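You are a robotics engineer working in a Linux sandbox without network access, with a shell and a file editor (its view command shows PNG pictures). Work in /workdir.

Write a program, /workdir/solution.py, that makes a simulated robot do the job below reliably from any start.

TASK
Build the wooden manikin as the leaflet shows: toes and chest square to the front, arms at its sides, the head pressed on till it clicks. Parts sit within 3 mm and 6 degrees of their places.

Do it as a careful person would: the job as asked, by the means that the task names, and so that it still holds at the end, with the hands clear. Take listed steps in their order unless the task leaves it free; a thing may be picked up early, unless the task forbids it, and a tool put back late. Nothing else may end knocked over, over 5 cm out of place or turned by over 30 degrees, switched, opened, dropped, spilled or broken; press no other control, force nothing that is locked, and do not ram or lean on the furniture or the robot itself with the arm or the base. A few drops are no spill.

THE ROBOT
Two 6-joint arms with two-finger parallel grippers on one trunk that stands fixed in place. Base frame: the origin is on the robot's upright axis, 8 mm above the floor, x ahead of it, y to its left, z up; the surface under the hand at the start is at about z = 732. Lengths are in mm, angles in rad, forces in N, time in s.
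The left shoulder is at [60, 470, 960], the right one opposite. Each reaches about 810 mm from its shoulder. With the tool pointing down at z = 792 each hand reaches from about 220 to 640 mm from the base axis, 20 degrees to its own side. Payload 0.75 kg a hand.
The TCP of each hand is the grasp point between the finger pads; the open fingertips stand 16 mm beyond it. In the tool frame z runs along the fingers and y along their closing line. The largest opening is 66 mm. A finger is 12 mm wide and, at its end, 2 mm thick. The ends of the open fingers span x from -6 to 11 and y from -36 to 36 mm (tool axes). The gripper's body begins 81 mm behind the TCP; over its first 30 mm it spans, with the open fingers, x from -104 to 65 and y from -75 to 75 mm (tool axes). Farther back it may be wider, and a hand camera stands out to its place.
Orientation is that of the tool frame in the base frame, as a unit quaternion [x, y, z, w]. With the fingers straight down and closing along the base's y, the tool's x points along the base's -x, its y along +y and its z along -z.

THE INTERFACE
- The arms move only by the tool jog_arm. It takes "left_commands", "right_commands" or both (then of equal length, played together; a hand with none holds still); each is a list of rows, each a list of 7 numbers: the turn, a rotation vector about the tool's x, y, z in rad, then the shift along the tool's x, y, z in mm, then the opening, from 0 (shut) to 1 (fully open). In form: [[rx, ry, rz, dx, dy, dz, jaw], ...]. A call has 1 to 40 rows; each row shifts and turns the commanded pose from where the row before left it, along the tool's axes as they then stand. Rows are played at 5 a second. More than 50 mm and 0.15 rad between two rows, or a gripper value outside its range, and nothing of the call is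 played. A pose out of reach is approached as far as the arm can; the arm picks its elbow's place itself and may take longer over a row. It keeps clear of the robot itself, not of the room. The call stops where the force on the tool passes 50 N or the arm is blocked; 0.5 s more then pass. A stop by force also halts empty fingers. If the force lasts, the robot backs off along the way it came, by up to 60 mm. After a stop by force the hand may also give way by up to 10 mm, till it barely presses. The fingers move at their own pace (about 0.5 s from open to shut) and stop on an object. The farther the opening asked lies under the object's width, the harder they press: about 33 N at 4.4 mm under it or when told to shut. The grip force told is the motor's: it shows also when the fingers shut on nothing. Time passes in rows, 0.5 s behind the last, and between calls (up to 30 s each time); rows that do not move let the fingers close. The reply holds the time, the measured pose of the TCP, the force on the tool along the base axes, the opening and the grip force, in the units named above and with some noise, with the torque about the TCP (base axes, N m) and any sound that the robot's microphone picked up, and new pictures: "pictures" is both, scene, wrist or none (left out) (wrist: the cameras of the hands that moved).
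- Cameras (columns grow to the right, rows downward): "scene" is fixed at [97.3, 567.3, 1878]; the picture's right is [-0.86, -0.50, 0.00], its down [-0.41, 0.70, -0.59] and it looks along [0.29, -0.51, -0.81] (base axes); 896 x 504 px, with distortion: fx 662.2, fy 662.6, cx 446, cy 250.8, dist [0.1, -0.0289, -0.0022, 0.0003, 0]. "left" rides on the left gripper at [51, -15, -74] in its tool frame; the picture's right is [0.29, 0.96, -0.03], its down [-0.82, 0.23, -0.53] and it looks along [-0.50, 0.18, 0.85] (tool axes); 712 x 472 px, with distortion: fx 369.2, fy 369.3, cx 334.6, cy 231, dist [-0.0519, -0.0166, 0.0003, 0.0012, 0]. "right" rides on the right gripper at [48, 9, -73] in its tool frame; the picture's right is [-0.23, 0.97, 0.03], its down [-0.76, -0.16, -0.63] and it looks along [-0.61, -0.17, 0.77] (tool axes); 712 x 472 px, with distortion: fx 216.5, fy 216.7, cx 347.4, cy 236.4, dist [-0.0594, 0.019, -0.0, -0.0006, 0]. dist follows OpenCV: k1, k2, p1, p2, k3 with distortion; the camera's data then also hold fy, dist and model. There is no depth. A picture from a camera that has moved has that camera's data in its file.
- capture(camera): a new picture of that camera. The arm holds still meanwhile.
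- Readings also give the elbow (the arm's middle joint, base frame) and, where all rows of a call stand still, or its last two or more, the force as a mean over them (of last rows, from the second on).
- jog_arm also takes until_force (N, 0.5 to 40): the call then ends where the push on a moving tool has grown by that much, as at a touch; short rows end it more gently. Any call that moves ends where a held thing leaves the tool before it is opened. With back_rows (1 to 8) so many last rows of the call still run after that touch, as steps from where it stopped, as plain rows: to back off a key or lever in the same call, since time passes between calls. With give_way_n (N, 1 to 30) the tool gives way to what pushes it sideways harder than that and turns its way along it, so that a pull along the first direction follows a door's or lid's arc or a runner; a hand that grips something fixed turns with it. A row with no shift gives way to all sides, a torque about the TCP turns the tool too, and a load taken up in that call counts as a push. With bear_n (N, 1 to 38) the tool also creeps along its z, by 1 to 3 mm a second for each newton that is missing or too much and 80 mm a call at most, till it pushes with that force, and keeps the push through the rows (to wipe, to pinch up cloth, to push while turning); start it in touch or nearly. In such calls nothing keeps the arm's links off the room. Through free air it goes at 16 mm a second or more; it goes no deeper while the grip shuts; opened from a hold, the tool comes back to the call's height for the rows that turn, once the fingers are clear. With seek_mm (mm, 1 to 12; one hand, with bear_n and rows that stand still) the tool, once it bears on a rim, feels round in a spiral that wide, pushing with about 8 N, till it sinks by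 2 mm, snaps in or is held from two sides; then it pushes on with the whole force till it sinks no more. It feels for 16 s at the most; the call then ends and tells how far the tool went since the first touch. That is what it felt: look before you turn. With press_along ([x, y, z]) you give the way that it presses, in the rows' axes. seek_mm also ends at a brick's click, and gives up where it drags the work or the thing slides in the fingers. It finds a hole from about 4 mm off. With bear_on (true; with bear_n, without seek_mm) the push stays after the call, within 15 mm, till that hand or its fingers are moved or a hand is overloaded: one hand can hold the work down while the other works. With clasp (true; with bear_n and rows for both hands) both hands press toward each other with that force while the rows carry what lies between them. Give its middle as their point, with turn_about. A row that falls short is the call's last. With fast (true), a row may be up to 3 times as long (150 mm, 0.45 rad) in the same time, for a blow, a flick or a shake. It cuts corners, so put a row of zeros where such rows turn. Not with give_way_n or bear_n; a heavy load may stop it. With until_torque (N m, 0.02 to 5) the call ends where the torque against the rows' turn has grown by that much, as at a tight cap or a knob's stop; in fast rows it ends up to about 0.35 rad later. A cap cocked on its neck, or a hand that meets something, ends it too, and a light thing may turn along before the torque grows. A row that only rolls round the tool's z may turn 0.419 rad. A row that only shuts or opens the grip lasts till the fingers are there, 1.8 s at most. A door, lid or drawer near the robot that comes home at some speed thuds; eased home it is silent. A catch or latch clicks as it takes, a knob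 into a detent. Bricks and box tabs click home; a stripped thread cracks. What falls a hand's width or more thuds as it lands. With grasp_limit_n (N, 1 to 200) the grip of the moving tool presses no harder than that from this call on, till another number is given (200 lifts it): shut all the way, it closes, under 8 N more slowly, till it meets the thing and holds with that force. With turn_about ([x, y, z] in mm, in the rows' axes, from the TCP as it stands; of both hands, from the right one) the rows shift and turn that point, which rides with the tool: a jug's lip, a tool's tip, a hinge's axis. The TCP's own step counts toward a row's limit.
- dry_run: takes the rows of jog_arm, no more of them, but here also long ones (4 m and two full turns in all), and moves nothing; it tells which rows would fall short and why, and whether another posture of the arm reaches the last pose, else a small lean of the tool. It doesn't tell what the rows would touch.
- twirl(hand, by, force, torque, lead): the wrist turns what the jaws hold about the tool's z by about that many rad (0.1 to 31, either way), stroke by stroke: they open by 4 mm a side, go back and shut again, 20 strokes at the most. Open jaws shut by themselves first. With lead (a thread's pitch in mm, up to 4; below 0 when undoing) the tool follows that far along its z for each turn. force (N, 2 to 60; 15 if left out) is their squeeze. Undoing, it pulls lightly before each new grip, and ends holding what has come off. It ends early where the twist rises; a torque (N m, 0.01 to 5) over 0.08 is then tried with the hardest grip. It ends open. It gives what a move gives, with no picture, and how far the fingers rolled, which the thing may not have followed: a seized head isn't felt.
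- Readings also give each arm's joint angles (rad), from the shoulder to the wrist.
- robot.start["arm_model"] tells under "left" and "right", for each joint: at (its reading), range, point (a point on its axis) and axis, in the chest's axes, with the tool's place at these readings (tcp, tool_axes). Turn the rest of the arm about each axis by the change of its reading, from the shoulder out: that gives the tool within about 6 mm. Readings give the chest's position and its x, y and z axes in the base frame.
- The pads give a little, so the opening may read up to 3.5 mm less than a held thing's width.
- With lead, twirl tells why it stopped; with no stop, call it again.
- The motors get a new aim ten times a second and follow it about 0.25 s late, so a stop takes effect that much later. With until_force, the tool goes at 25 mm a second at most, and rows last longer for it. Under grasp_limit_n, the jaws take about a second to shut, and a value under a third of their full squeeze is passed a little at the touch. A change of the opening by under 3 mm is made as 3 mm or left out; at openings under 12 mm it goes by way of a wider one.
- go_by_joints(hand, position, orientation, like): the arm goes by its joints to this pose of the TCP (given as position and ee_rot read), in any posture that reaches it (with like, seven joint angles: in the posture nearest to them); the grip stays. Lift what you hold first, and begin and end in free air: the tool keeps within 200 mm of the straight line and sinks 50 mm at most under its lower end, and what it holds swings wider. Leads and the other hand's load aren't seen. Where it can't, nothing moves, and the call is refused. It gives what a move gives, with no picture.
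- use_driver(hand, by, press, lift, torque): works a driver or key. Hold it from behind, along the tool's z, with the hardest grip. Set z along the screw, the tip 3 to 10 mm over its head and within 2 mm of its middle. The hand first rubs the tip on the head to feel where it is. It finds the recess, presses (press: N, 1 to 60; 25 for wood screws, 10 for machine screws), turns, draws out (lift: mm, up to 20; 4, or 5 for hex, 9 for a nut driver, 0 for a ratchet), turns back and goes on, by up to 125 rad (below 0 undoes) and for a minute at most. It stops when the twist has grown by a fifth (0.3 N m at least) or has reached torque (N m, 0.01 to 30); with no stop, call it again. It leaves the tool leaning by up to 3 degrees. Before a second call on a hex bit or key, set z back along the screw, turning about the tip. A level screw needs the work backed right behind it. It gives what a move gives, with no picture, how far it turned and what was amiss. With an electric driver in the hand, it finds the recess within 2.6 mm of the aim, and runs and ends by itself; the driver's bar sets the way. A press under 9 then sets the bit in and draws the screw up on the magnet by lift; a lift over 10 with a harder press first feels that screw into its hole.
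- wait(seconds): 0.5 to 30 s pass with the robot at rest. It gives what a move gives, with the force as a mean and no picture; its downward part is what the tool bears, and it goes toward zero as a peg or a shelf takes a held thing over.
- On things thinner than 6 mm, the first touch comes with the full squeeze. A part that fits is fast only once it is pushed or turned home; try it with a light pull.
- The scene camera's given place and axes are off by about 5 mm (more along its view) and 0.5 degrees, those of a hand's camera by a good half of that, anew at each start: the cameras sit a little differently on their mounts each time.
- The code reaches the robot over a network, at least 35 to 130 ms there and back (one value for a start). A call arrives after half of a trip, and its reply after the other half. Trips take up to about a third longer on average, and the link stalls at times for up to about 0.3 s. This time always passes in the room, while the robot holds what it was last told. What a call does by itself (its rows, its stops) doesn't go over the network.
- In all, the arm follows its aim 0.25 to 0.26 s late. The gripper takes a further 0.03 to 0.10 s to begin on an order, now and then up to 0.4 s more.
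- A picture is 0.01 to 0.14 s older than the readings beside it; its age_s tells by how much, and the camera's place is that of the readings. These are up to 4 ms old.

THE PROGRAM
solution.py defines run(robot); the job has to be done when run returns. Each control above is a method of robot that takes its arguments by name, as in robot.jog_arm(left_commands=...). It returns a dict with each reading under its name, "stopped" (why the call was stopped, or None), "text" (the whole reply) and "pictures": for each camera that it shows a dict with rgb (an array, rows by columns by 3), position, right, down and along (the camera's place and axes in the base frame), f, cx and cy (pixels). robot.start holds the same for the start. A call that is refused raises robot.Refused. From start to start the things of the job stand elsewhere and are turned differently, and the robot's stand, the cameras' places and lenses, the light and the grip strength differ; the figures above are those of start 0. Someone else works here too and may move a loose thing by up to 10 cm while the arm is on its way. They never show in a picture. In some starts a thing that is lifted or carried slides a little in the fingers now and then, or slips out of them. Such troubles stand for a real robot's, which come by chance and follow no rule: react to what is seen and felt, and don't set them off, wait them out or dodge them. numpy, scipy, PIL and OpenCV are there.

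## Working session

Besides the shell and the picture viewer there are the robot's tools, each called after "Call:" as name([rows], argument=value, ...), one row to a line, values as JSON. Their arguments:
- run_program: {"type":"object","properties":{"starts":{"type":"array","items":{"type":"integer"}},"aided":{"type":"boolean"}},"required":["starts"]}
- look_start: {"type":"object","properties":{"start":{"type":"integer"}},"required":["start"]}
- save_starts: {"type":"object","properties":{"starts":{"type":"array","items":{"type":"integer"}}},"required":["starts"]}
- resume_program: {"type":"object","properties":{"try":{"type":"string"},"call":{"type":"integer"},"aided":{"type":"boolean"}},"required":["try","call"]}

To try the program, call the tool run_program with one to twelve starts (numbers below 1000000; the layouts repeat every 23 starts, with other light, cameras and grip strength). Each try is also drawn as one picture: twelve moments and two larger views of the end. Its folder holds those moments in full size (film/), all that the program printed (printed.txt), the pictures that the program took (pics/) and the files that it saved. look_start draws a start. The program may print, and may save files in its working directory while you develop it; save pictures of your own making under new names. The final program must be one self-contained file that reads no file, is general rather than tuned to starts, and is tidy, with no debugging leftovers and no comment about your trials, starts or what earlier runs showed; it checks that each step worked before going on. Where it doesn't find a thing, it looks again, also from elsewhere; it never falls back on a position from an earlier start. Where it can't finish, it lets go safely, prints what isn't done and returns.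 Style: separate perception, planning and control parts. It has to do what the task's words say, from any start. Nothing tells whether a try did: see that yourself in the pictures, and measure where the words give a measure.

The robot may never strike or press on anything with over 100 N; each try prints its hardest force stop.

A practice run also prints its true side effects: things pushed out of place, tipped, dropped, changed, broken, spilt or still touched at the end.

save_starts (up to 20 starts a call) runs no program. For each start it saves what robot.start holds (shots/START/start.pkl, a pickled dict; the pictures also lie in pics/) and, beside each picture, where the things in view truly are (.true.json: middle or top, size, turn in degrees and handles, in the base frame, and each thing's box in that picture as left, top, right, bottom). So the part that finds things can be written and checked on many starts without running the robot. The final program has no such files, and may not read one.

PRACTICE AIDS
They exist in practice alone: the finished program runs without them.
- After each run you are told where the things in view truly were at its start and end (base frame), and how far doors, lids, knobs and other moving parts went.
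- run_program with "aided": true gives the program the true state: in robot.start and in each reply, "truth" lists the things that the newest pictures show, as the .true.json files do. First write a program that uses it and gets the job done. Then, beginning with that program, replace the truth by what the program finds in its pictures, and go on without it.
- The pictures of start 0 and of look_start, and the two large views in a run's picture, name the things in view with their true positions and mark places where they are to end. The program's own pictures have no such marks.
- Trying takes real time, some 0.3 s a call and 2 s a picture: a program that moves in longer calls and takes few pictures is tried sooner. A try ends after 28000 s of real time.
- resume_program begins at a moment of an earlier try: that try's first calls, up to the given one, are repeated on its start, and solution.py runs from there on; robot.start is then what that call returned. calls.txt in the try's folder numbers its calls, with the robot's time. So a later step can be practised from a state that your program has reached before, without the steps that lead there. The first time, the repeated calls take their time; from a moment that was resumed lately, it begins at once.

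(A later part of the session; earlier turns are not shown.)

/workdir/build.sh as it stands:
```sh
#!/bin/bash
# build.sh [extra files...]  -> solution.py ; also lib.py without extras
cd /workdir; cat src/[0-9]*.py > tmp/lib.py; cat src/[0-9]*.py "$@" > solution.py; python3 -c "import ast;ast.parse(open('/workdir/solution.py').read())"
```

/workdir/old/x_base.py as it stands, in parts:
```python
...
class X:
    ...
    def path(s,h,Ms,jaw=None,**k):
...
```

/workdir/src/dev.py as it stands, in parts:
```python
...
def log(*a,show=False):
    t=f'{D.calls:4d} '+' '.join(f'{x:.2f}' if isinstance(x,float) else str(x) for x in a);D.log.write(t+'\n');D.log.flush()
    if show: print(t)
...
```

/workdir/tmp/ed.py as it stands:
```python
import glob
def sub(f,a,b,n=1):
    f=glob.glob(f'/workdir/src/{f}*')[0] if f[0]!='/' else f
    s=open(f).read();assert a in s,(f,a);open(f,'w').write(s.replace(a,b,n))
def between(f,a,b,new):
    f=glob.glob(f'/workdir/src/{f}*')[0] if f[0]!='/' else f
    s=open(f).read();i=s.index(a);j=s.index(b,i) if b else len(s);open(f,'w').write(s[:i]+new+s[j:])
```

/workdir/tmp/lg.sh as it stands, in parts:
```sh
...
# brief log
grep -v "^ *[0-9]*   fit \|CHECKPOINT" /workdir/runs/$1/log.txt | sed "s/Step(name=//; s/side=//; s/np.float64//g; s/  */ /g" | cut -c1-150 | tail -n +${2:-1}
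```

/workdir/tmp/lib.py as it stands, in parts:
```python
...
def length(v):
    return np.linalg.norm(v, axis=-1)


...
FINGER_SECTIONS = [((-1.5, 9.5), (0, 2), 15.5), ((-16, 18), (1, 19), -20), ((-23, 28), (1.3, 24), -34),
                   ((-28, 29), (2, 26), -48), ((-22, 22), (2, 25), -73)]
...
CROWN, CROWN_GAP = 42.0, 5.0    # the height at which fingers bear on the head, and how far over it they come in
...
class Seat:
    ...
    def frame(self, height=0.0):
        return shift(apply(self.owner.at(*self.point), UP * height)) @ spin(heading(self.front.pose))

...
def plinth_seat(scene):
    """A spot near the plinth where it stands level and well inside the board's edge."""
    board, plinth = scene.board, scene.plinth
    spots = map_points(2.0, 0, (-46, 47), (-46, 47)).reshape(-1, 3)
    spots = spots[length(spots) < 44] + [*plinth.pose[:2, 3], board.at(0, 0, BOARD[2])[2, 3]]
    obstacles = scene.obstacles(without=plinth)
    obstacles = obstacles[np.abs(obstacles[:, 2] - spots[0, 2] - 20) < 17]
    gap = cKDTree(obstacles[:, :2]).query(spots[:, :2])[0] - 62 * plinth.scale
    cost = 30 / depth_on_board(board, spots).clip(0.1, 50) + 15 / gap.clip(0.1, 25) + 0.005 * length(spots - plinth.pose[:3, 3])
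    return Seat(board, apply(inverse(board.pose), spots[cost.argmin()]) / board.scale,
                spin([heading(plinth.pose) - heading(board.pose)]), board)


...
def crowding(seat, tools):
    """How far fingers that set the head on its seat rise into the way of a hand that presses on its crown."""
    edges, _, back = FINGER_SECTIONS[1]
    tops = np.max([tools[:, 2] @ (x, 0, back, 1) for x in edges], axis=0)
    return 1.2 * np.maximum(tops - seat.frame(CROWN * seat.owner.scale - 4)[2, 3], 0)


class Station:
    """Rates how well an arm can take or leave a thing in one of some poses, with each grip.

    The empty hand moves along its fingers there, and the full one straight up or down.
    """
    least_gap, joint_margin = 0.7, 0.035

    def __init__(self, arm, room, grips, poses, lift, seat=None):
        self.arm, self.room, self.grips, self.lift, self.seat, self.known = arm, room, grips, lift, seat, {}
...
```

Call:
run_program(starts=[233,246])

```text
start 233: the program ran to its end; ended at 1613 s after 905 calls; force stops 0; side effects: none; picture: runs/046_start233/film.png
truly, at the start (base frame, mm): manikin plinth middle [300.0, -234.0, 816.0], turned -136.0 degrees; manikin shin middle [424.0, -71.0, 770.0], turned -87.0 degrees; manikin thigh middle [358.0, -52.0, 771.0], turned 69.0 degrees; manikin shin middle [372.0, 7.0, 770.0], turned 41.0 degrees; manikin thigh middle [426.0, -372.0, 771.0], turned 164.0 degrees; hip block middle [533.0, -99.0, 796.0], turned 42.0 degrees; waist ball middle [489.0, 54.0, 750.0], turned -107.0 degrees; chest block middle [532.0, -253.0, 766.0], turned 17.0 degrees; manikin arm middle [539.0, 30.0, 810.0], turned -94.0 degrees; manikin arm middle [490.0, -367.0, 810.0], turned -94.0 degrees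; manikin head middle [491.0, -314.0, 753.0], turned 122.0 degrees; manikin board middle [433.0, -176.0, 801.0], turned -94.0 degrees; folded teal t-shirt middle [644.0, 264.0, 782.0]; manikin leaflet middle [757.0, -119.0, 865.0], turned -94.0 degrees; folded teal t-shirt middle [644.0, 258.0, 762.0]; teal t-shirt middle [559.0, -606.0, 768.0], its own corners (two of the hem, then the upper outer ends) [[499.0, -604.0, 737.0], [552.0, -602.0, 737.0], [586.0, -708.0, 737.0], [515.0, -524.0, 737.0]], the middle of its top edge [643.0, -621.0, 739.0], 19% lying open
truly, at the end (base frame, mm): manikin plinth middle [334.0, -205.0, 816.0], turned -135.0 degrees; manikin shin middle [317.0, -205.0, 789.0], turned -138.0 degrees; manikin thigh middle [325.0, -214.0, 846.0], turned -90.0 degrees; manikin shin middle [334.0, -188.0, 789.0], turned -134.0 degrees; manikin thigh middle [343.0, -196.0, 846.0], turned 83.0 degrees; hip block middle [334.0, -205.0, 930.0], turned -135.0 degrees; waist ball middle [334.0, -205.0, 915.0], turned -131.0 degrees; chest block middle [334.0, -205.0, 947.0], turned 43.0 degrees; manikin arm middle [309.0, -228.0, 908.0], turned -136.0 degrees; manikin arm middle [358.0, -182.0, 908.0], turned 47.0 degrees; manikin head middle [334.0, -205.0, 994.0], turned -92.0 degrees; manikin board middle [433.0, -176.0, 801.0], turned -94.0 degrees; teal t-shirt middle [559.0, -606.0, 768.0], its own corners (two of the hem, then the upper outer ends) [[499.0, -604.0, 737.0], [552.0, -602.0, 737.0], [586.0, -708.0, 737.0], [515.0, -524.0, 737.0]], the middle of its top edge [643.0, -621.0, 739.0], 19% lying open
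 374 INSPECTED True shin+ -2.2, shin- 1.7 
 845 SOUND heard: snap
 905 INSPECTED True arm+ -0.8, arm- 3.1, chest -1.4, shin+ -3.1, shin- 0.4 
done: the manikin is built and its head has clicked
 905 END 1628s

start 246: the program ran to its end; ended at 2101 s after 1195 calls; force stops 0; side effects: none; picture: runs/046_start246/film.png
truly, at the start (base frame, mm): manikin plinth middle [333.0, -163.0, 818.0], turned -179.0 degrees; manikin shin middle [436.0, -216.0, 772.0], turned -152.0 degrees; manikin thigh middle [586.0, -105.0, 773.0], turned 47.0 degrees; manikin shin middle [362.0, -6.0, 772.0], turned -53.0 degrees; manikin thigh middle [543.0, -263.0, 773.0], turned 58.0 degrees; hip block middle [485.0, -170.0, 798.0], turned -89.0 degrees; waist ball middle [556.0, -226.0, 752.0], turned -111.0 degrees; chest block middle [403.0, 134.0, 747.0], turned 166.0 degrees; manikin arm middle [585.0, 20.0, 811.0], turned -101.0 degrees; manikin arm middle [491.0, -364.0, 811.0], turned -101.0 degrees; manikin head middle [486.0, -282.0, 766.0], turned 79.0 degrees; manikin board middle [457.0, -170.0, 802.0], turned -101.0 degrees
truly, at the end (base frame, mm): manikin plinth middle [368.0, -134.0, 818.0], turned -179.0 degrees; manikin shin middle [355.0, -123.0, 790.0], turned -178.0 degrees; manikin thigh middle [379.0, -135.0, 847.0], turned 33.0 degrees; manikin shin middle [380.0, -123.0, 790.0], turned 179.0 degrees; manikin thigh middle [356.0, -135.0, 847.0], turned 56.0 degrees; hip block middle [367.0, -134.0, 930.0], turned -179.0 degrees; waist ball middle [367.0, -134.0, 915.0], turned -93.0 degrees; chest block middle [367.0, -134.0, 947.0], turned 2.0 degrees; manikin arm middle [334.0, -135.0, 908.0], turned -179.0 degrees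; manikin arm middle [400.0, -133.0, 908.0], turned 4.0 degrees; manikin head middle [367.0, -134.0, 993.0], turned -149.0 degrees; manikin board middle [457.0, -170.0, 802.0], turned -101.0 degrees
truly, parts that move: brown carton right wall turns from 90 (shut) to 0 (open) degrees: 2 at the start, 2 to 2 on the way, 2 at the end
trouble: the right arm finds no free way
 510 INSPECTED True shin+ 1.2, shin- -2.3 
trouble: the head is not seen where it should be
1151 SOUND heard: snap
1195 INSPECTED True arm+ 0.5, arm- 2.4, chest 0.6, shin+ 0.5, shin- -1.8 
done: the manikin is built and its head has clicked
1195 END 1870s
```

```bash
cd /workdir && cp solution.py old/sol_046_dev.py; cp tmp/lib.py old/sol_046.py; cat tmp/lb.sh tmp/lg.sh; grep -h "GRASP\|TROUBLE\|CORRECT\|PRESS\|push\|astride\|FOUND" runs/046_start233/log.txt | cut -c1-130 | sed 's/np.float64//g'; echo; grep -h "GRASP\|TROUBLE\|CORRECT\|PRESS\|push\|astride\|FOUND" runs/046_start246/log.txt | sed 's/np.float64//g'| cut -c1-130
```

```text
#!/bin/bash
# very brief log
/workdir/tmp/lg.sh $1 | awk -v a=${2:-0} -v b=${3:-99999} '$1>=a && $1<=b' | grep -v " closed \| aimed \|lowered True\| measured h[0-9.]* a[0-2]\.. turn-\?[0-3]\.. tilt[0-2]\.\| reached \| fit_from 21 " | sed 's/ cost / c/; s/\. / /g; s/\.\]/]/' | cut -c1-130
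#!/bin/bash
# brief log
grep -v "^ *[0-9]*   fit \|CHECKPOINT" /workdir/runs/$1/log.txt | sed "s/Step(name=//; s/side=//; s/np.float64//g; s/  */ /g" | cut -c1-150 | tail -n +${2:-1}
  94 FOUND thigh0.71 waist0.68 hip0.69 shin0.66 arm0.63 shin0.59 thigh0.67 chest0.59 arm0.56 head0.50
 180 FOUND thigh0.72 waist0.68 hip0.70 shin0.65 arm0.63 shin0.60 thigh0.71 chest0.59 arm0.56 head0.51
 180 GRASP plinth right cost 0.2 w27.2 at [ 305. -234.  752.] dir [ 0. -0. -1.] -> [ 34.8  -96.72  10.  ]
 236 GRASP shin right cost 3.4 w16.6 at [439. -70. 777.] dir [ 0.08  0.33 -0.94] -> Step(name='shin', side=1)
 297 GRASP shin right cost 2.5 w16.6 at [367.  17. 777.] dir [ 0.25  0.23 -0.94] -> Step(name='shin', side=-1)
 374 GRASP thigh right cost 0.5 w21.5 at [362. -51. 777.] dir [ 0.32  0.12 -0.94] -> Step(name='thigh', side=1)
 432 GRASP thigh right cost 0.5 w21.5 at [ 431. -371.  777.] dir [ 0.11 -0.14 -0.98] -> Step(name='thigh', side=-1)
 490 GRASP hip right cost 9.1 w44.9 at [537. -97. 759.] dir [ 0.55 -0.34 -0.76] -> Step(name='hip', side=0)
 549 GRASP waist right cost 10.4 w21.8 at [491.  55. 749.] dir [ 0.38  0.31 -0.87] -> Step(name='waist', side=0)
 607 GRASP chest right cost 0.6 w28.3 at [ 536. -251.  767.] dir [ 0.17  0.05 -0.98] -> Step(name='chest', side=0)
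 667 GRASP arm right cost 8.9 w14.9 at [542.  35. 862.] dir [ 0.2   0.6  -0.78] -> Step(name='arm', side=1)
 727 GRASP arm right cost 1.4 w12.3 at [ 495. -362.  863.] dir [ 0.02  0.33 -0.94] -> Step(name='arm', side=-1)
 787 GRASP head right cost 3.8 w25.9 at [ 498. -317.  754.] dir [ 0.23 -0.36 -0.9 ] -> Step(name='head', side=0)
 823 PRESS left cost 8.4 dir [ 0.56 -0.74 -0.37] other [-0.26  0.94  0.2 ]
 839  astride [-5.    0.63  6.89] [-0.4  0.1  3.8]
 840  push l 4.00 12.00 [ 1. -5. 10.] [ 0.  -0.  -2.2]
 841  push r 0.60 23.60 [-3.  0. -0.] [-0.4 -0.1 -2.8]
 842  push l 8.00 12.00 [ 1. -6. 14.] [-0.5  0.4 -4.4]
 843  push r 1.20 23.60 [-4.  2.  1.] [-1.   0.3 -5.1]
 844  push l 12.00 12.20 [-1. -2. 15.] [-1.   0.7 -6.3]
 845  push r 1.80 23.60 [-4. -0. -1.] [-1.1  0.7 -9.1]

  94 FOUND thigh0.75 thigh0.72 hip0.70 waist0.72 head0.69 arm0.67 arm0.62 shin0.63 chest0.60 shin0.48
 180 FOUND thigh0.74 thigh0.74 hip0.72 waist0.74 head0.71 arm0.69 arm0.63 shin0.62 chest0.61 shin0.60
 182 GRASP plinth right cost 0.0 w26.9 at [ 332. -159.  753.] dir [-0.    0.17 -0.98] -> [-17.41 -96.15  10.  ]
 231 GRASP shin right cost 2.4 w16.4 at [ 441. -222.  779.] dir [ 0.5  -0.03 -0.86] -> Step(name='shin', side=1)
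 306 GRASP shin right cost 6.8 w15.2 at [369.   5. 779.] dir [ 0.32 -0.12 -0.94] -> Step(name='shin', side=-1)
 365 CORRECT shin -1 h0.4 a0.2 turn-5.3 tilt0.2 
 368 GRASP shin right cost 4.3 w16.4 at [ 378. -131.  796.] dir [ 0.76 -0.05 -0.64] -> Step(name='shin', side=-1)
 372 TROUBLE the right arm finds no free way fetch deliver correct grasp reach go find_route
 432 FOUND thigh0.77 thigh0.79 hip0.73 waist0.76 head0.68 arm0.70 arm0.64 chest0.57
 446 CORRECT shin -1 h0.9 a0.3 turn-6.5 tilt0.4 
 446 GRASP shin right cost 4.7 w15.2 at [ 378. -130.  797.] dir [-0.32  0.11 -0.94] -> Step(name='shin', side=-1)
 510 GRASP thigh right cost 2.1 w21.2 at [ 585. -100.  777.] dir [ 0.47  0.15 -0.87] -> Step(name='thigh', side=-1)
 568 GRASP thigh right cost 0.9 w21.2 at [ 543. -259.  778.] dir [ 0.17 -0.01 -0.98] -> Step(name='thigh', side=1)
 625 GRASP hip right cost 6.5 w29.9 at [ 484. -166.  759.] dir [ 0.16  0.62 -0.76] -> Step(name='hip', side=0)
 680 GRASP waist right cost 5.6 w21.5 at [ 556. -222.  750.] dir [ 0.02 -0.01 -1.  ] -> Step(name='waist', side=0)
 740 GRASP chest left cost 9.2 w35.4 at [400. 138. 747.] dir [ 0.12 -0.07 -0.99] -> Step(name='chest', side=0)
 806 GRASP arm right cost 9.2 w12.1 at [584.  29. 862.] dir [ 0.27  0.59 -0.77] -> Step(name='arm', side=1)
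 868 GRASP arm right cost 2.6 w14.7 at [ 492. -356.  862.] dir [ 0.03  0.18 -0.98] -> Step(name='arm', side=-1)
 929 GRASP head right cost 12.9 w25.6 at [ 486. -279.  770.] dir [ 0.   -0.01 -1.  ] -> None
 965  push r 4.00 23.00 [2. 1. 9.] [-1.2  1.2 -3.1]
 966  push r 8.00 23.00 [-0.  1. 11.] [-3.7  2.8 -7.3]
 967  push r 12.00 19.90 [-1. -1.  6.] [ -3.1   1.3 -18. ]
 980 TROUBLE the head is not seen where it should be fetch deliver locate_on_seat require_seen
1040 FOUND
1078 CORRECT arm 1 h0.3 a0.6 turn-3.7 tilt3.8 
1100 CORRECT arm -1 h0.5 a0.8 turn10.2 tilt4.4 
1125 CORRECT head 0 h5.7 a0.3 turn-0.0 tilt2.5 
1128 PRESS right cost 0.0 dir [-0. -0. -1.] other [ 0.15 -0.02 -0.99]
1146  astride [ 4.53  0.08 15.01] [-2.2 -3.7  4.8]
1147  push r 4.00 13.30 [ 3.  4. 13.] [-0.4 -0.2 -0.8]
1148  push r 8.00 13.30 [-3. -3. 12.] [-1.6 -1.5 -0.9]
1149  push r 12.00 13.70 [-0.  2. 17.] [-2.3 -2.3 -1.3]
1150  push r 16.00 13.70 [-2. -3. 19.] [-2.8 -3.3 -2. ]
1151  push r 20.00 14.00 [ 1.  0. 21.] [-2.6 -4.  -6.9]
```

View /workdir/runs/046_start246/film.png

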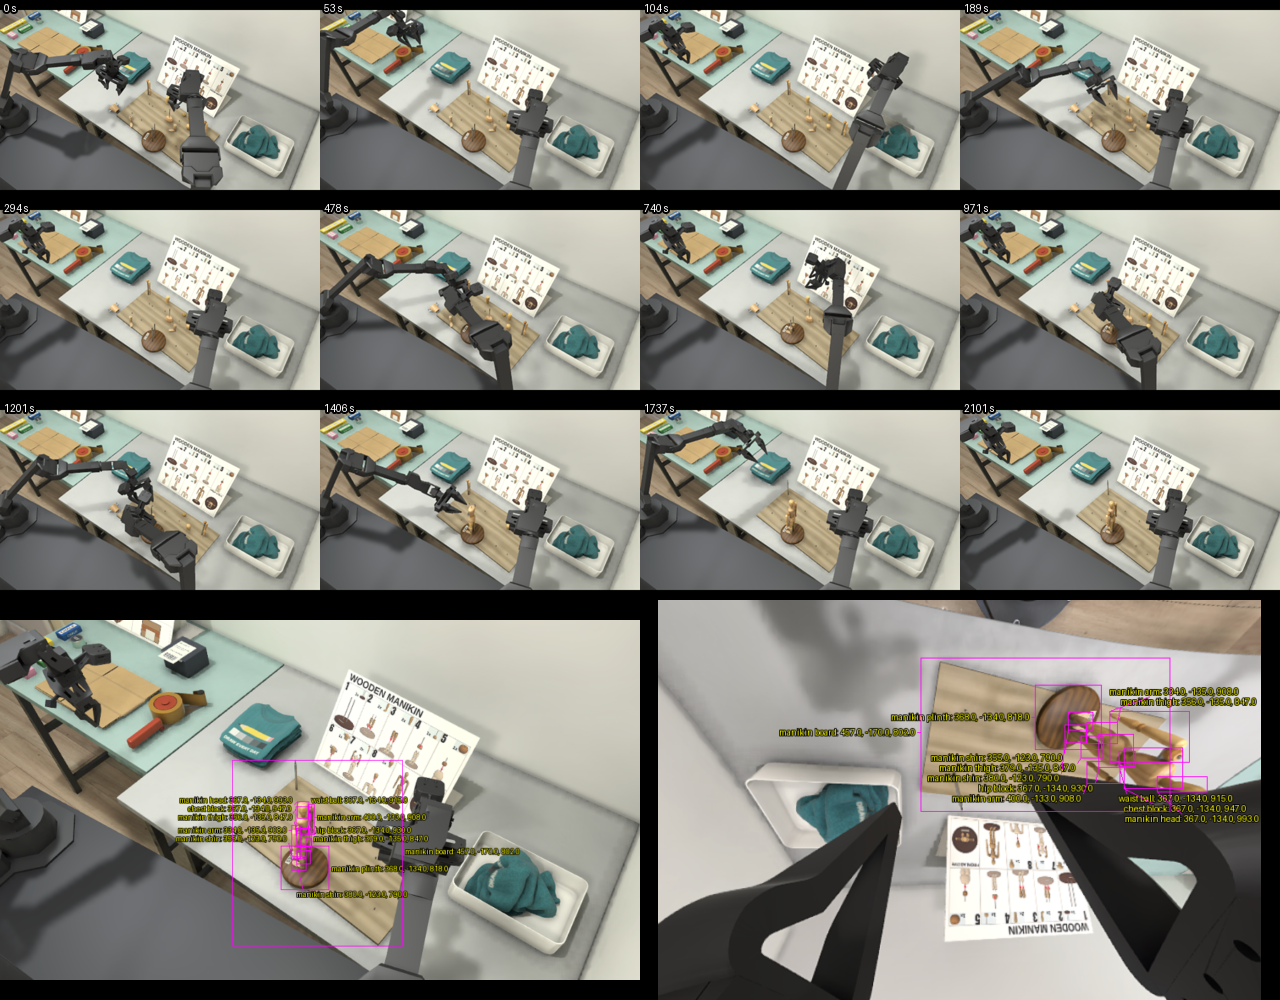

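```bash
cd /workdir && python3 - <<'E'
import sys;sys.path.insert(0,'tmp')
from ed import *
between('42','    """How far fingers that set the head','class Station','''    """The cost of fingers that, setting the head on its seat, rise into the way of a hand on its crown."""
    edges, _, back = FINGER_SECTIONS[1]
    rise = np.max([tools[:, 2] @ (x, 0, back, 1) for x in edges], axis=0) - seat.frame(CROWN * seat.owner.scale)[2, 3]
    return np.where(rise < 8, 1.2 * np.maximum(rise + 4, 0), np.inf)


''')
sub('42','length(spots) < 44','length(spots) < 43')
E
./build.sh src/dev.py; cat src/34_finding.py
```

```text
# ======================================================================================
# Perception: finding the things
# ======================================================================================

WORK_X, WORK_Y, WORK_Z = (180.0, 800.0), (-520.0, 360.0), (700.0, 800.0)


def map_points(step, height=0.0, x=WORK_X, y=WORK_Y):
    return np.stack(np.meshgrid(np.arange(*x, step), np.arange(*y, step), [height], indexing="ij"), axis=-1)[:, :, 0]


def quantile(stack, share, least=3):
    """A quantile over the first axis that skips NaN; it is NaN where too few values are left."""
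    stack = np.sort(stack, axis=0)
    count = np.isfinite(stack).sum(axis=0)
    value = np.take_along_axis(stack, np.round(share * np.maximum(count - 1, 0)).astype(int)[None], axis=0)[0]
    return np.where(count >= least, value, np.nan)


def best_views(views, point, count):
    """The views that show a point largest, from directions that differ."""
    left = [view for view in views if view.shows(view.project(point), 25) and not hidden(view.eye, point[None], view.hands)[0]]
    chosen = []

    def merit(view):
        apart = min([angle_between(view.eye - point, other.eye - point) for other in chosen], default=1.0)
        return min(apart, 0.5) * view.f / length(view.eye - point)

    while left and len(chosen) < count:
        chosen.append(max(left, key=merit))
        left.remove(chosen[-1])
    return chosen


def tones(rgb):
    """Brightness, warmth and pinkness, as logarithms."""
    red, green, blue = np.moveaxis(np.log(rgb.astype(np.float32) + 8), -1, 0)
    return np.stack([(red + green + blue) / 3, red - blue, red + blue - 2 * green], axis=-1)


class Survey:
    """Views of the work area from all sides, with their colours matched to one another."""

    def __init__(self, views):
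        self.views = views
        self.clear = {view: self.clear_of_robot(view) for view in views}
        self.casts = dict.fromkeys(views, 0.0)
        stack = self.tones_at(map_points(8.0, np.mean(WORK_Z)), views)
        gaps = (stack - quantile(stack, 0.5)).reshape(len(views), -1, 3)
        self.casts = dict(zip(views, np.nan_to_num(quantile(gaps.swapaxes(0, 1), 0.5))))

    @staticmethod
    def clear_of_robot(view):
        robot = cv2.morphologyEx((view.rgb.max(axis=2) < 45).astype(np.uint8), cv2.MORPH_OPEN, np.ones((9, 9)))
        for finger in fingers(round(view.width)):
            pixels = view.project(apply(view.tool, coarse_skin(finger)))
            cv2.fillConvexPoly(robot, cv2.convexHull(pixels[length(pixels) < 1500].astype(np.int32)), 1)
        return 1 - cv2.dilate(robot, np.ones((7, 7)))

    def gather(self, view, image, points):
        """What an image made from a view holds at a grid of points; NaN where the view can't tell."""
        pixels = view.project(points.astype(np.float32))
        values = sample(image, pixels).astype(np.float32)
        values[~view.shows(pixels) | (sample(self.clear[view], pixels) == 0)] = np.nan
        return values

    def tones_at(self, points, views):
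        return np.array([tones(self.gather(view, cv2.blur(view.rgb, (3, 3)), points)) - self.casts[view] for view in views])

    def top_view(self, points):
        return quantile(self.tones_at(points, self.views), 0.5)


def find_board(survey):
    """The board is a warm rectangle on the grey table, sharpest at its true height."""
    def rectangle(height, yaws, scales):
        warmth = np.nan_to_num(survey.top_view(map_points(4.0, height))[..., 1])
        warmth = np.clip(warmth, *np.quantile(warmth, [0.3, 0.95])).astype(np.float32)
        found = []
        for yaw in yaws:
            points = apply(shift([np.mean(WORK_X), np.mean(WORK_Y), height]) @ spin(yaw),
                           map_points(4.0, 0, (-520, 520), (-400, 400)))
            upright = sample(warmth, (points[..., 1::-1] - [WORK_Y[0], WORK_X[0]]) / 4)
            for scale in scales:
                size = 2 * np.round(np.array(BOARD[1::-1]) * scale / 4 - 0.5).astype(int) + 1
                inner, whole, outer = (cv2.boxFilter(upright, -1, tuple(size + grow), normalize=False) for grow in (-4, 0, 4))
                contrast = (whole - inner) / (size.sum() - 4) - (outer - whole) / (size.sum() + 4)
                contrast = contrast[60:-60, 35:-35]
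                found.append((contrast.max(), yaw, scale, points[60:-60, 35:-35].reshape(-1, 3)[contrast.argmax()]))
        return max(found, key=lambda entry: entry[0])

    scales = np.arange(0.88, 1.13, 0.016)
    _, yaw, _, _ = rectangle(np.mean(WORK_Z), np.arange(-np.pi, 0, 2 * DEG), scales[::3])
    _, yaw, scale, top = max((rectangle(height, yaw + np.arange(-2, 3) * DEG, scales) for height in np.arange(*WORK_Z, 7.0)),
                             key=lambda entry: entry[0])
    ways = [Thing("board", scale, shift(top - UP * BOARD[2] * scale) @ spin(yaw + turn)) for turn in (0, np.pi)]
    for board in ways:
        fit({board: doubt(0.005, 0.01, 3, 4, 0.015)}, survey.views, reaches=(10.0, 2.9))
    board = max(ways, key=lambda one: one.support)
    if board.support < 0.35:
        raise Trouble("the board is not seen")
    return board


def dark_discs(survey, board):
    """The likeliest places of a disc of the plinth's size that is darker and redder than the board."""
    points = map_points(3.0, board.at(0, 0, 20)[2, 3])
    wood = np.nanmedian(survey.top_view(apply(board.at(0, 0, BOARD[2]), map_points(8.0, 0, (-200, 200), (-100, 100)))), axis=(0, 1))
    gap = np.nan_to_num(survey.top_view(points) - wood)
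    odd = (np.clip(length(gap * [1, 2, 3]) / 0.3, 0, 1) * (gap[..., 1] > -0.12)).astype(np.float32)
    radii = length(map_points(3.0, 0, (-93, 94), (-93, 94))) / (62 * board.scale)
    inside, ring = (radii > 0.7) & (radii < 1.05), (radii > 1.05) & (radii < 1.33)
    score = cv2.filter2D(odd, -1, inside / inside.sum() - ring / ring.sum())
    peaks = score == ndimage.maximum_filter(score, 7)
    return points[peaks][np.argsort(-score[peaks])[:5]]


def find_plinth(survey, board, riders=()):
    """The plinth is the dark disc whose white label marks the front.

    The riders are the parts that are built on it, with their poses in its frame.
    """
    scale, turns = board.scale, full_turn(120)
    patch = map_points(3.0, HEIGHT["plinth"], (-19.5, 20), (-46.5, -36)).reshape(-1, 3) * scale
    for place in dark_discs(survey, board):
        views = best_views(survey.views, place, 16)
        disc = Thing("disc", scale, shift(place - 12 * scale * UP))
        fit({disc: doubt(0.08, 0, 3, 4)}, views, reaches=(10.0, 5.0, 2.5))
        whiteness = np.nan_to_num(survey.top_view(apply(disc.pose @ spin(turns), patch)) @ [1, -1, 0]).mean(axis=1)
        plinth = Thing("plinth", scale, disc.pose @ spin(turns[whiteness.argmax()]))
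        fit({plinth: doubt(0.02, 0.05, 1, 1)}, views, [replace(part, pose=plinth.pose @ part.pose) for part in riders])
        if plinth.support > 0.45:
            return plinth
    raise Trouble("the plinth is not seen")


def over_board(board, points, margin=0.0):
    return np.all(np.abs(apply(inverse(board.pose), points)[..., :2]) < np.multiply(BOARD[:2], board.scale) + margin, axis=-1)


def over_plinth(plinth, points, margin=0.0):
    return length((points - plinth.middle)[..., :2]) < 62 * plinth.scale + margin


def on_ground(board, plinth, points):
    """The places on the table, the board or the plinth that lie straight under or over points."""
    height = np.select([over_plinth(plinth, points), over_board(board, points)],
                       [plinth.at(0, 0, HEIGHT["plinth"])[2, 3], board.at(0, 0, BOARD[2])[2, 3]], board.pose[2, 3])
    return np.concatenate([points[..., :2], height[..., None]], axis=-1)


def woodiness(survey, board, plinth, points):
    """For a grid of points, from 0 to 1: do nearly all views show a part's pale wood there?"""
    samples = on_ground(board, plinth, apply(board.pose, map_points(8.0, 0, (-310, 310), (-190, 190))))
    regions = [~over_board(board, samples, 10) & ~over_plinth(plinth, samples, 10),
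               over_board(board, samples, -10) & ~over_plinth(plinth, samples, 10), over_plinth(plinth, samples, -10)]
    seen = survey.tones_at(samples, survey.views).transpose(1, 2, 0, 3)
    grounds = np.array([quantile(seen[region], 0.5, 30) for region in regions]).swapaxes(0, 1)
    votes = []
    for view, (table, wood, dark) in zip(survey.views, np.where(np.isnan(grounds), quantile(grounds, 0.5, 1), grounds)):
        tone = survey.tones_at(points, [view])[0]
        behind = view.eye + (points - view.eye) * (plinth.middle[2] - 8 - view.eye[2]) / (points[..., 2:] - view.eye[2])
        warm = 1.5 * (tone[..., 1] - table[1]) / (wood[1] - table[1]) - 0.3
        unlike_board = length(np.maximum((tone - wood - [0.2, 0, 0]) / [0.15, 0.12, -0.1], 0)) - 0.2
        unlike_plinth = (tone - dark) @ [4, 0, -6] - 1
        unlike = np.select([over_plinth(plinth, behind, 8), over_board(board, behind, 8)], [unlike_plinth, unlike_board], 1)
        votes.append(np.clip(np.minimum(warm, unlike), 0, 1).astype(np.float32))
    return np.nan_to_num(quantile(np.array(votes), 0.25))


def guess_parts(survey, board, plinth, names):
    """Places and attitudes in which the named parts would fill the space that looks like wood."""
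    step = 2.5
    columns = on_ground(board, plinth, map_points(step))
    occupied = np.maximum(*(woodiness(survey, board, plinth, columns + UP * z) for z in (6, 16))) > 0.4
    occupied &= over_board(board, columns, 130)
    near = ndimage.binary_dilation(occupied, iterations=3)
    space = np.zeros((*near.shape, 34), np.float32)
    origin = np.array([WORK_X[0], WORK_Y[0], board.pose[2, 3]])
    cells = columns[near][:, None] * [1, 1, 0] + np.outer(origin[2] + step * np.arange(33), UP)
    space[near, :-1] = woodiness(survey, board, plinth, cells) * (cells[..., 2] > columns[near][:, 2:] - 1)
    guesses, chance = [], np.random.default_rng(0)
    for name in names:
        shape = kit_shape(name, board.scale)
        inside, around = shape.filling, shape.layer(3.0, 12.0, 4.0)
        weight = 8 * len(around) / len(inside)
        probes = np.concatenate([chance.choice(inside, 150), chance.choice(around, 400)])
        for rest in resting_poses(name, board.scale):
            poses = spin(full_turn(1 if name in ROUND_PARTS and abs(rest[2, 2]) > 0.99 else 24)) @ rest
            overlap = np.zeros((len(poses), *near.shape))
            for row, pose in zip(overlap, poses):
                offsets = apply(pose, probes)
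                values = space.take(np.round((columns[occupied] - origin) / step).astype(int) @ space.strides // 4
                                    + np.round(offsets / step).astype(int)[:, None] @ space.strides // 4, mode="clip")
                row[occupied] = values[:150].mean(axis=0) / (1 + weight * (values * (offsets[:, 2:] > 3))[150:].mean(axis=0))
            best = overlap.max(axis=0)
            for i, j in np.argwhere((best == ndimage.maximum_filter(best, 11)) & (best > 0.25)):
                guesses.append(Thing(name, board.scale, shift(columns[i, j]) @ poses[overlap[:, i, j].argmax()], best[i, j]))
    return sorted(guesses, key=lambda guess: -guess.support)


def resting_doubt(part, board):
    """A part that reaches over the board's edge may lean; one that lies may have rolled."""
    corners = over_board(board, apply(part.pose, part.shape.corners))
    if abs(part.pose[2, 2]) > 0.98:
        return doubt(0.03, 0.2, 2.5, 1.0)
    return doubt(0.2, 0.2, 2.5, 1.2 if corners.all() or not corners.any() else 3.5)


def count_of(name, things):
    return sum(thing.name == name for thing in things)


def overlapping(one, other):
    return length(one.middle - other.middle) < 130 and any(
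        np.mean(b.shape.distance(apply(inverse(b.pose) @ a.pose, a.shape.filling)) < 0) > 0.1 for a, b in ((one, other), (other, one)))


def find_parts(survey, board, plinth, names, known, perched):
    """Finds as many as it can of the named parts, apart from the things that are known already.

    Parts may rest anywhere, or sit on a pin as one of the perched guesses does. Where an outline
    fits only poorly, it tries again from turned and shifted guesses.
    """
    seeds = guess_parts(survey, board, plinth, sorted(set(names)))
    places, fullness = np.reshape([seed.middle for seed in seeds], (-1, 3)), np.array([seed.support for seed in seeds])
    seeds = [seed for seed in seeds if seed.support > max(0.35, 0.62 * fullness[length(places - seed.middle) < 30].max())]
    seeds += perched
    merit, found, chance = {}, [], np.random.default_rng(0)
    for attempt in range(4):
        sure = [part for part in found if part.support > 0.55]
        guesses = [seed for seed in seeds if count_of(seed.name, sure) < names.count(seed.name)
                   and not any(overlapping(seed, thing) for thing in sure + known)]
        if attempt and guesses:
            odds = np.array([seed.support for seed in guesses]) ** 4
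            guesses = chance.choice(guesses, 60, p=odds / odds.sum())
        for seed in guesses:
            guess = replace(seed)
            guess.adjust(doubt(0, np.pi, 6, 0) * chance.uniform(-1, 1, 7) * (attempt > 0))
            fit({guess: resting_doubt(guess, board)}, best_views(survey.views, guess.middle, 8), [board, plinth])
            merit[guess] = guess.support + 0.15 * seed.support
        found = []
        for guess in sorted(merit, key=merit.get, reverse=True):
            if (guess.support > 0.4 and count_of(guess.name, found) < names.count(guess.name)
                    and not any(overlapping(guess, thing) for thing in found + known)):
                found.append(guess)
    for part in found:
        fit({part: resting_doubt(part, board)}, best_views(survey.views, part.middle, 14), [board, plinth, *found, *known], (2.5,))
    return found


def find_leaflet(marks, board):
    """Points on the leaflet: the slanting plane beside the board that holds the most landmarks."""
    table = board.pose[2, 3]
    marks = marks[~over_board(board, marks, 10) & over_board(board, marks, 350) & (marks[:, 2] > table + 10)]
    if len(marks) < 20:
        return np.zeros((0, 3))
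    a, b, c = np.random.default_rng(0).choice(marks, (3, 500))
    normals = unit(np.cross(b - a, c - a))
    close = np.abs(marks @ normals.T - np.sum(normals * a, axis=1)) < 5
    sheet = marks[close[:, np.argmax(close.sum(axis=0) * (length(normals[:, :2]) > 0.5))]]
    middle = sheet.mean(axis=0)
    normal = np.linalg.svd(sheet - middle, full_matrices=False)[2][2]
    across = unit(np.cross(UP, normal))
    frame = pose_of(np.array([across, np.cross(normal, across), normal]).T, middle)
    flat = apply(inverse(frame), sheet)
    (left, low, _), (right, high, _) = flat.min(axis=0), flat.max(axis=0)
    points = apply(frame, map_points(8.0, 0, (left - 45, right + 50), (low - 60, high + 50)).reshape(-1, 3))
    return points[points[:, 2] > table]


def find_clutter(survey, board, things, marks):
    """Points on top of whatever else lies beside the board.

    The first set covers all that is unlike the table, shadows too; the second only what is plain.
    """
    points = map_points(4.0, board.pose[2, 3] + 20)
    stack = survey.tones_at(points, survey.views)
    table = np.nanmedian(stack[:, over_board(board, points, 90) & ~over_board(board, points, 10)], axis=(0, 1))
    odd = np.nan_to_num(quantile(length((stack - table) / [0.2, 0.12, 0.12]), 0.5), nan=np.inf)
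    kit = cKDTree(np.concatenate([apply(one.pose, one.shape.skin) for one in things])[:, :2])

    def elsewhere(places):
        return ~over_board(board, places, 25) & (apply(inverse(board.pose), places)[..., 1] > -110) & (kit.query(places[..., :2])[0] > 40)

    wide, plain = (ndimage.binary_opening((odd > level) & elsewhere(points)) for level in (0.9, 4.0))
    peaks = thinned(marks[elsewhere(marks) & (np.abs(marks[:, 2] - points[0, 0, 2] - 75) < 35)], 25.0)
    peaks = (peaks[:, None] + map_points(10.0, 0, (-20, 21), (-20, 21)).reshape(-1, 3)).reshape(-1, 3)
    return (np.concatenate([thinned(points[ndimage.binary_dilation(wide, iterations=3)], 8.0) + 48 * UP, peaks]),
            thinned(points[ndimage.binary_erosion(plain, iterations=4)], 8.0) + 38 * UP)


class Scene:
    """What is known to be where."""

    def __init__(self, board, plinth, leaflet):
        self.board, self.plinth, self.leaflet, self.loose, self.built = board, plinth, leaflet, [], {}
        self.clutter, self.cramped = np.zeros((2, 0, 3)), False
        rim = loop([(x * BOARD[0], y * BOARD[1], BOARD[2]) for x, y in ((1, 1), (-1, 1), (-1, -1), (1, -1))], 125)[:, 0]
        pins = KIT["board"][1:] + [solid for places, low, high in ((PEGS, 10, 21), (POSTS, POST_SEAT, POST_TOP))
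                                   for place in places for solid in pin(low, high, *place)]
        self.fittings = np.concatenate([rim] + [solid.skin(3.0) for solid in pins]) * board.scale

    @property
    def figure(self):
        return [self.plinth, *self.built.values()]

    @property
    def things(self):
        return [self.board, *self.figure, *self.loose]

    def floor(self, points):
        return self.board.pose[2, 3] + over_board(self.board, points, 2) * BOARD[2] * self.board.scale

    def obstacles(self, without=None):
        return np.concatenate([self.leaflet, apply(self.board.pose, self.fittings), self.clutter[int(self.cramped)]]
                              + [apply(one.pose, one.shape.skin) for one in self.figure + self.loose if one is not without])

    def build(self, step, part):
        self.built[step], self.loose = part, [one for one in self.loose if one is not part]

    def shift_figure(self, pose):
        move = pose @ inverse(self.plinth.pose)
        for thing in self.figure:
            thing.pose = move @ thing.pose
```

Call:
run_program(starts=[248,236])

```text
start 248: the program ran to its end; ended at 1697 s after 916 calls; force stops 0; side effects: the hand isn't clear of mk arm0; picture: runs/047_start248/film.png
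truly, at the start (base frame, mm): manikin plinth middle [332.0, -81.0, 817.0], turned -1.0 degrees; manikin shin middle [641.0, -214.0, 742.0], turned -154.0 degrees; manikin thigh middle [619.0, 132.0, 763.0], turned -79.0 degrees; manikin shin middle [575.0, 13.0, 772.0], turned 59.0 degrees; manikin thigh middle [430.0, -320.0, 773.0], turned -96.0 degrees; hip block middle [369.0, 105.0, 798.0], turned -125.0 degrees; waist ball middle [556.0, -389.0, 741.0], turned -165.0 degrees; chest block middle [559.0, -155.0, 768.0], turned -136.0 degrees; manikin arm middle [570.0, 86.0, 811.0], turned -95.0 degrees; manikin arm middle [514.0, -305.0, 811.0], turned -95.0 degrees; manikin head middle [501.0, -224.0, 766.0], turned 85.0 degrees; teal t-shirt middle [580.0, -547.0, 770.0], its own corners (two of the hem, then the upper outer ends) [[519.0, -544.0, 739.0], [573.0, -544.0, 739.0], [605.0, -650.0, 739.0], [537.0, -465.0, 739.0]], the middle of its top edge [663.0, -564.0, 741.0], 19% lying open; shirt basket middle [576.0, -558.0, 764.0], turned -95.0 degrees; brown carton right bottom flap middle [534.0, 837.0, 738.0], turned to -0.0 degrees (shut 90.0, open 0.0); red tape gun middle [644.0, 628.0, 763.0], turned 0.0 degrees; brown carton back bottom flap middle [533.0, 872.0, 745.0], turned to 0.0 degrees (shut 90.0, open 0.0)
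truly, at the end (base frame, mm): manikin plinth middle [375.0, -90.0, 817.0], turned -2.0 degrees; manikin shin middle [387.0, -101.0, 790.0], turned -1.0 degrees; manikin thigh middle [363.0, -89.0, 847.0], turned -69.0 degrees; manikin shin middle [362.0, -100.0, 790.0], turned -2.0 degrees; manikin thigh middle [387.0, -90.0, 847.0], turned -46.0 degrees; hip block middle [375.0, -90.0, 929.0], turned 178.0 degrees; waist ball middle [374.0, -90.0, 915.0], turned -74.0 degrees; chest block middle [374.0, -90.0, 946.0], turned 178.0 degrees; manikin arm middle [342.0, -89.0, 907.0], turned 176.0 degrees; manikin arm middle [514.0, -304.0, 811.0], turned -94.0 degrees; manikin head middle [501.0, -225.0, 766.0], turned 85.0 degrees; manikin board middle [462.0, -116.0, 802.0], turned -95.0 degrees
truly, parts that move: brown carton right bottom flap turns from 90 (shut) to 0 (open) degrees: -0 at the start, -0 to -0 on the way, -0 at the end; brown carton back bottom flap turns from 90 (shut) to 0 (open) degrees: 0 at the start, 0 to 0 on the way, 0 at the end
trouble: the shin is not seen where it should be
 524 INSPECTED True shin+ 0.8, shin- 0.4 
trouble: the right arm finds no free way
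trouble: the right arm finds no free way
trouble: the right arm finds no free way
trouble: the right arm finds no free way
not done: arm not in place; head not in place; the head has not clicked
 916 END 1558s

start 236: the program ran to its end; ended at 2287 s after 1250 calls; force stops 0; side effects: none; picture: runs/047_start236/film.png
truly, at the start (base frame, mm): manikin plinth middle [379.0, -110.0, 825.0], turned 39.0 degrees; manikin shin middle [478.0, 8.0, 776.0], turned -142.0 degrees; manikin thigh middle [599.0, 213.0, 777.0], turned 62.0 degrees; manikin shin middle [400.0, -238.0, 776.0], turned -76.0 degrees; manikin thigh middle [624.0, -290.0, 777.0], turned 132.0 degrees; hip block middle [369.0, 174.0, 804.0], turned -29.0 degrees; waist ball middle [461.0, 172.0, 754.0], turned 102.0 degrees; chest block middle [623.0, -84.0, 772.0], turned 35.0 degrees; manikin arm middle [571.0, 190.0, 818.0], turned -82.0 degrees; manikin arm middle [604.0, -232.0, 818.0], turned -82.0 degrees; manikin head middle [551.0, -103.0, 758.0], turned -75.0 degrees; manikin board middle [504.0, -46.0, 808.0], turned -83.0 degrees
truly, at the end (base frame, mm): manikin plinth middle [416.0, -95.0, 825.0], turned 39.0 degrees; manikin shin middle [434.0, -97.0, 795.0], turned 41.0 degrees; manikin thigh middle [426.0, -87.0, 856.0], turned 47.0 degrees; manikin shin middle [414.0, -113.0, 795.0], turned 38.0 degrees; manikin thigh middle [406.0, -103.0, 856.0], turned 114.0 degrees; hip block middle [416.0, -96.0, 945.0], turned 39.0 degrees; waist ball middle [416.0, -96.0, 930.0], turned 154.0 degrees; chest block middle [416.0, -96.0, 963.0], turned 41.0 degrees; manikin arm middle [389.0, -119.0, 921.0], turned -144.0 degrees; manikin arm middle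 [443.0, -73.0, 921.0], turned 38.0 degrees; manikin head middle [416.0, -96.0, 1013.0], turned -57.0 degrees
trouble: the right arm finds no free way
 657 INSPECTED True shin+ 1.3, shin- -2.2 
1190 SOUND heard: snap
1250 INSPECTED True arm+ -2.2, arm- -0.7, chest 1.8, shin+ -0.5, shin- -3.0 
done: the manikin is built and its head has clicked
1250 END 2350s
```

```bash
cd /workdir && cat > tmp/ls.sh <<'E'
#!/bin/bash
# shortest log
for r in "$@"; do echo == $r; grep -h "GRASP\|TROUBLE\|CORRECT\|PRESS\|FOUND\|SOUND\|STOP\|lowered False" /workdir/runs/$r/log.txt | sed -E "s/np.float64//g; s/Step\(name=//; s/side=//; s/([0-9]\.[0-9]{2})[0-9]+/\1/g; s/ at \[.*dir \[[^]]*\]//; s/ +/ /g; s/cost /c/; s/GRASP/G/"| cut -c1-130; grep -h " push" /workdir/runs/$r/log.txt | tail -2; done
E
chmod +x tmp/ls.sh; tmp/ls.sh 047_start248 047_start236; tail -22 runs/047_start248/log.txt | cut -c1-170
```

```text
== 047_start248
 94 FOUND waist0.76 thigh0.77 head0.71 thigh0.67 hip0.73 shin0.71 arm0.64 arm0.62 shin0.62 chest0.63
 180 FOUND waist0.81 thigh0.79 head0.75 thigh0.71 hip0.73 shin0.74 arm0.69 arm0.64 shin0.65 chest0.64
 182 G plinth right c0.2 w26.9 -> [-18.47 -89.78 10. ]
 235 G shin right c4.8 w16.4 -> 'shin', -1)
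 298 CORRECT shin -1 h0.4 a0.7 turn4.5 tilt0.2 
 301 G shin right c1.1 w16.4 -> 'shin', -1)
 344 G shin right c31.0 w16.4 -> ((112.27), (-23.57), 10.0)
 351 TROUBLE the shin is not seen where it should be fetch grasp reach require_seen
 411 FOUND waist0.73 thigh0.80 head0.73 thigh0.69 hip0.75 arm0.68 arm0.65 chest0.63 shin0.74
 411 G shin right c24.9 w39.0 -> None
 439 G shin left c6.4 w16.4 -> 'shin', 1)
 524 G thigh left c12.5 w20.5 -> 'thigh', -1)
 583 G thigh right c0.8 w21.2 -> 'thigh', 1)
 641 G hip right c6.8 w29.8 -> 'hip', 0)
 696 G waist right c7.3 w21.5 -> 'waist', 0)
 757 G chest right c1.3 w28.0 -> 'chest', 0)
 815 G arm left c13.8 w14.7 -> None
 850 G arm right c5.4 w10.7 -> 'arm', -1)
 912 TROUBLE the right arm finds no free way fetch rest go find_route
 913 TROUBLE the right arm finds no free way take_stock rest go find_route
 914 TROUBLE the right arm finds no free way take_stock rest go find_route
 915 TROUBLE the right arm finds no free way take_stock rest go find_route
== 047_start236
 94 FOUND waist0.69 hip0.70 head0.68 arm0.62 arm0.61 chest0.59 thigh0.62 shin0.60 shin0.55 thigh0.61
 180 FOUND waist0.71 hip0.70 head0.70 arm0.64 arm0.61 thigh0.62 shin0.62 shin0.60 thigh0.63 chest0.57
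 180 G plinth right c1.0 w28.8 -> [ 34.49 -88.38 10. ]
 229 G shin left c12.1 w17.6 -> ((-145.97), (-44.44), 10.0)
 281 TROUBLE the right arm finds no free way fetch deliver watch rest go find_route
 343 FOUND waist0.69 hip0.70 head0.68 arm0.68 arm0.61 thigh0.65 shin0.59 shin0.62 thigh0.68 chest0.58
 343 G shin left c5.7 w17.6 -> 'shin', 1)
 409 G shin right c2.4 w17.6 -> 'shin', -1)
 490 CORRECT shin -1 h0.4 a0.1 turn3.7 tilt0.6 
 490 G shin right c3.5 w17.6 -> 'shin', -1)
 547 CORRECT shin -1 h0.6 a0.2 turn45.2 tilt0.1 
 547 G shin right c4.1 w17.6 -> 'shin', -1)
 603 CORRECT shin -1 h0.4 a0.4 turn-64.6 tilt0.2 
 603 G shin right c4.3 w17.6 -> 'shin', -1)
 657 G thigh left c6.7 w22.7 -> 'thigh', 1)
 713 G thigh right c2.4 w22.7 -> 'thigh', -1)
 771 G hip left c5.8 w49.4 -> 'hip', 0)
 834 G waist left c9.3 w23.1 -> 'waist', 0)
 890 G chest right c4.0 w30.0 -> 'chest', 0)
 946 G arm left c10.7 w15.8 -> None
 979 G arm right c4.5 w11.5 -> 'arm', -1)
1038 G arm right c13.5 w13.0 -> None
1071 G arm left c5.9 w11.5 -> 'arm', 1)
1131 G head right c6.7 w27.5 -> 'head', 0)
1170 PRESS left c3.4 dir [ 0.12 -0.92 -0.37] other [-0.15 0.98 0.15]
1190 SOUND heard: snap
1189  push l 8.00 12.70 [-1.  2. 10.] [-0.5  0.7 -7.5]
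1190  push r 1.20 25.70 [1. 2. 2.] [-0.6  0.8 -9.8]
 857   fit 89 reach rr arm s0.66 n281 r[0.3 0.5 0.8] d[-0.2 -1.3  0. ]
 861   fit 90 reach rrr arm s0.64 n392 r[-0.   0.   0.2] d[-0.2  0.4 -0.1]
 871  closed 9.20 err [-0.24 -0.31  0.83]
 871 CHECKPOINT 1619.30 1481s cpu 139s
 873   fit 91 has_slipped r arm s0.68 n81 r[ 0.4  0.2 -0.5] d[0. 0. 0.]
 885   fit 92 locate_held rll arm s0.67 n322 r[ 0.4 -0.3  0.4] d[ 0.   0.1 -0. ]
 885   fit 93 locate_on_seat rll plinth s0.87 n327 r[ 0.   0.  -0.3] d[ 0.8 -0.3 -0. ]
 885   fit 94 locate_on_seat rll arm s0.68 n321 r[-0.2  0.1 -0. ] d[ 0.1  0.1 -0.1] chest s0.62 n444 r[-0.8 -0.5  0.7] d[-0.4 -0.4  0.4]
 885  measured h27.7 a2.1 turn0.8 tilt0.4 rise 16.50
 892  aimed h19.9 a0.8 turn0.3 tilt0.6
 897  lowered True h2.7 a0.4 turn0.1 tilt0.3 [-1.7 -1.5  0.7]
 899   fit 95 has_slipped r arm s0.69 n82 r[0.1 0.3 0.1] d[-0.3 -0.3  0.1]
 900  lowered True h-0.5 a0.2 turn-0.3 tilt0.1 [0.7 1.9 2.8]
 912   fit 96 locate_on_seat rll plinth s0.82 n282 r[ 0.   0.  -0.2] d[-0.2 -0.2 -0. ]
 912   fit 97 locate_on_seat rll arm s0.65 n453 r[-0.2 -0.5 -2.2] d[-0.1  0.   0. ] chest s0.63 n395 r[-0.6  0.1 -0.1] d[-0.2  0.1  0.3]
 912 PLACED arm -1 h0.0 a0.8 turn-2.0 tilt4.3 1552s 
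 912 CHECKPOINT 1687.10 1552s cpu 141s
 912 TROUBLE the right arm finds no free way fetch rest go find_route
 913 TROUBLE the right arm finds no free way take_stock rest go find_route
 914 TROUBLE the right arm finds no free way take_stock rest go find_route
 915 TROUBLE the right arm finds no free way take_stock rest go find_route
 916 END 1558s
```

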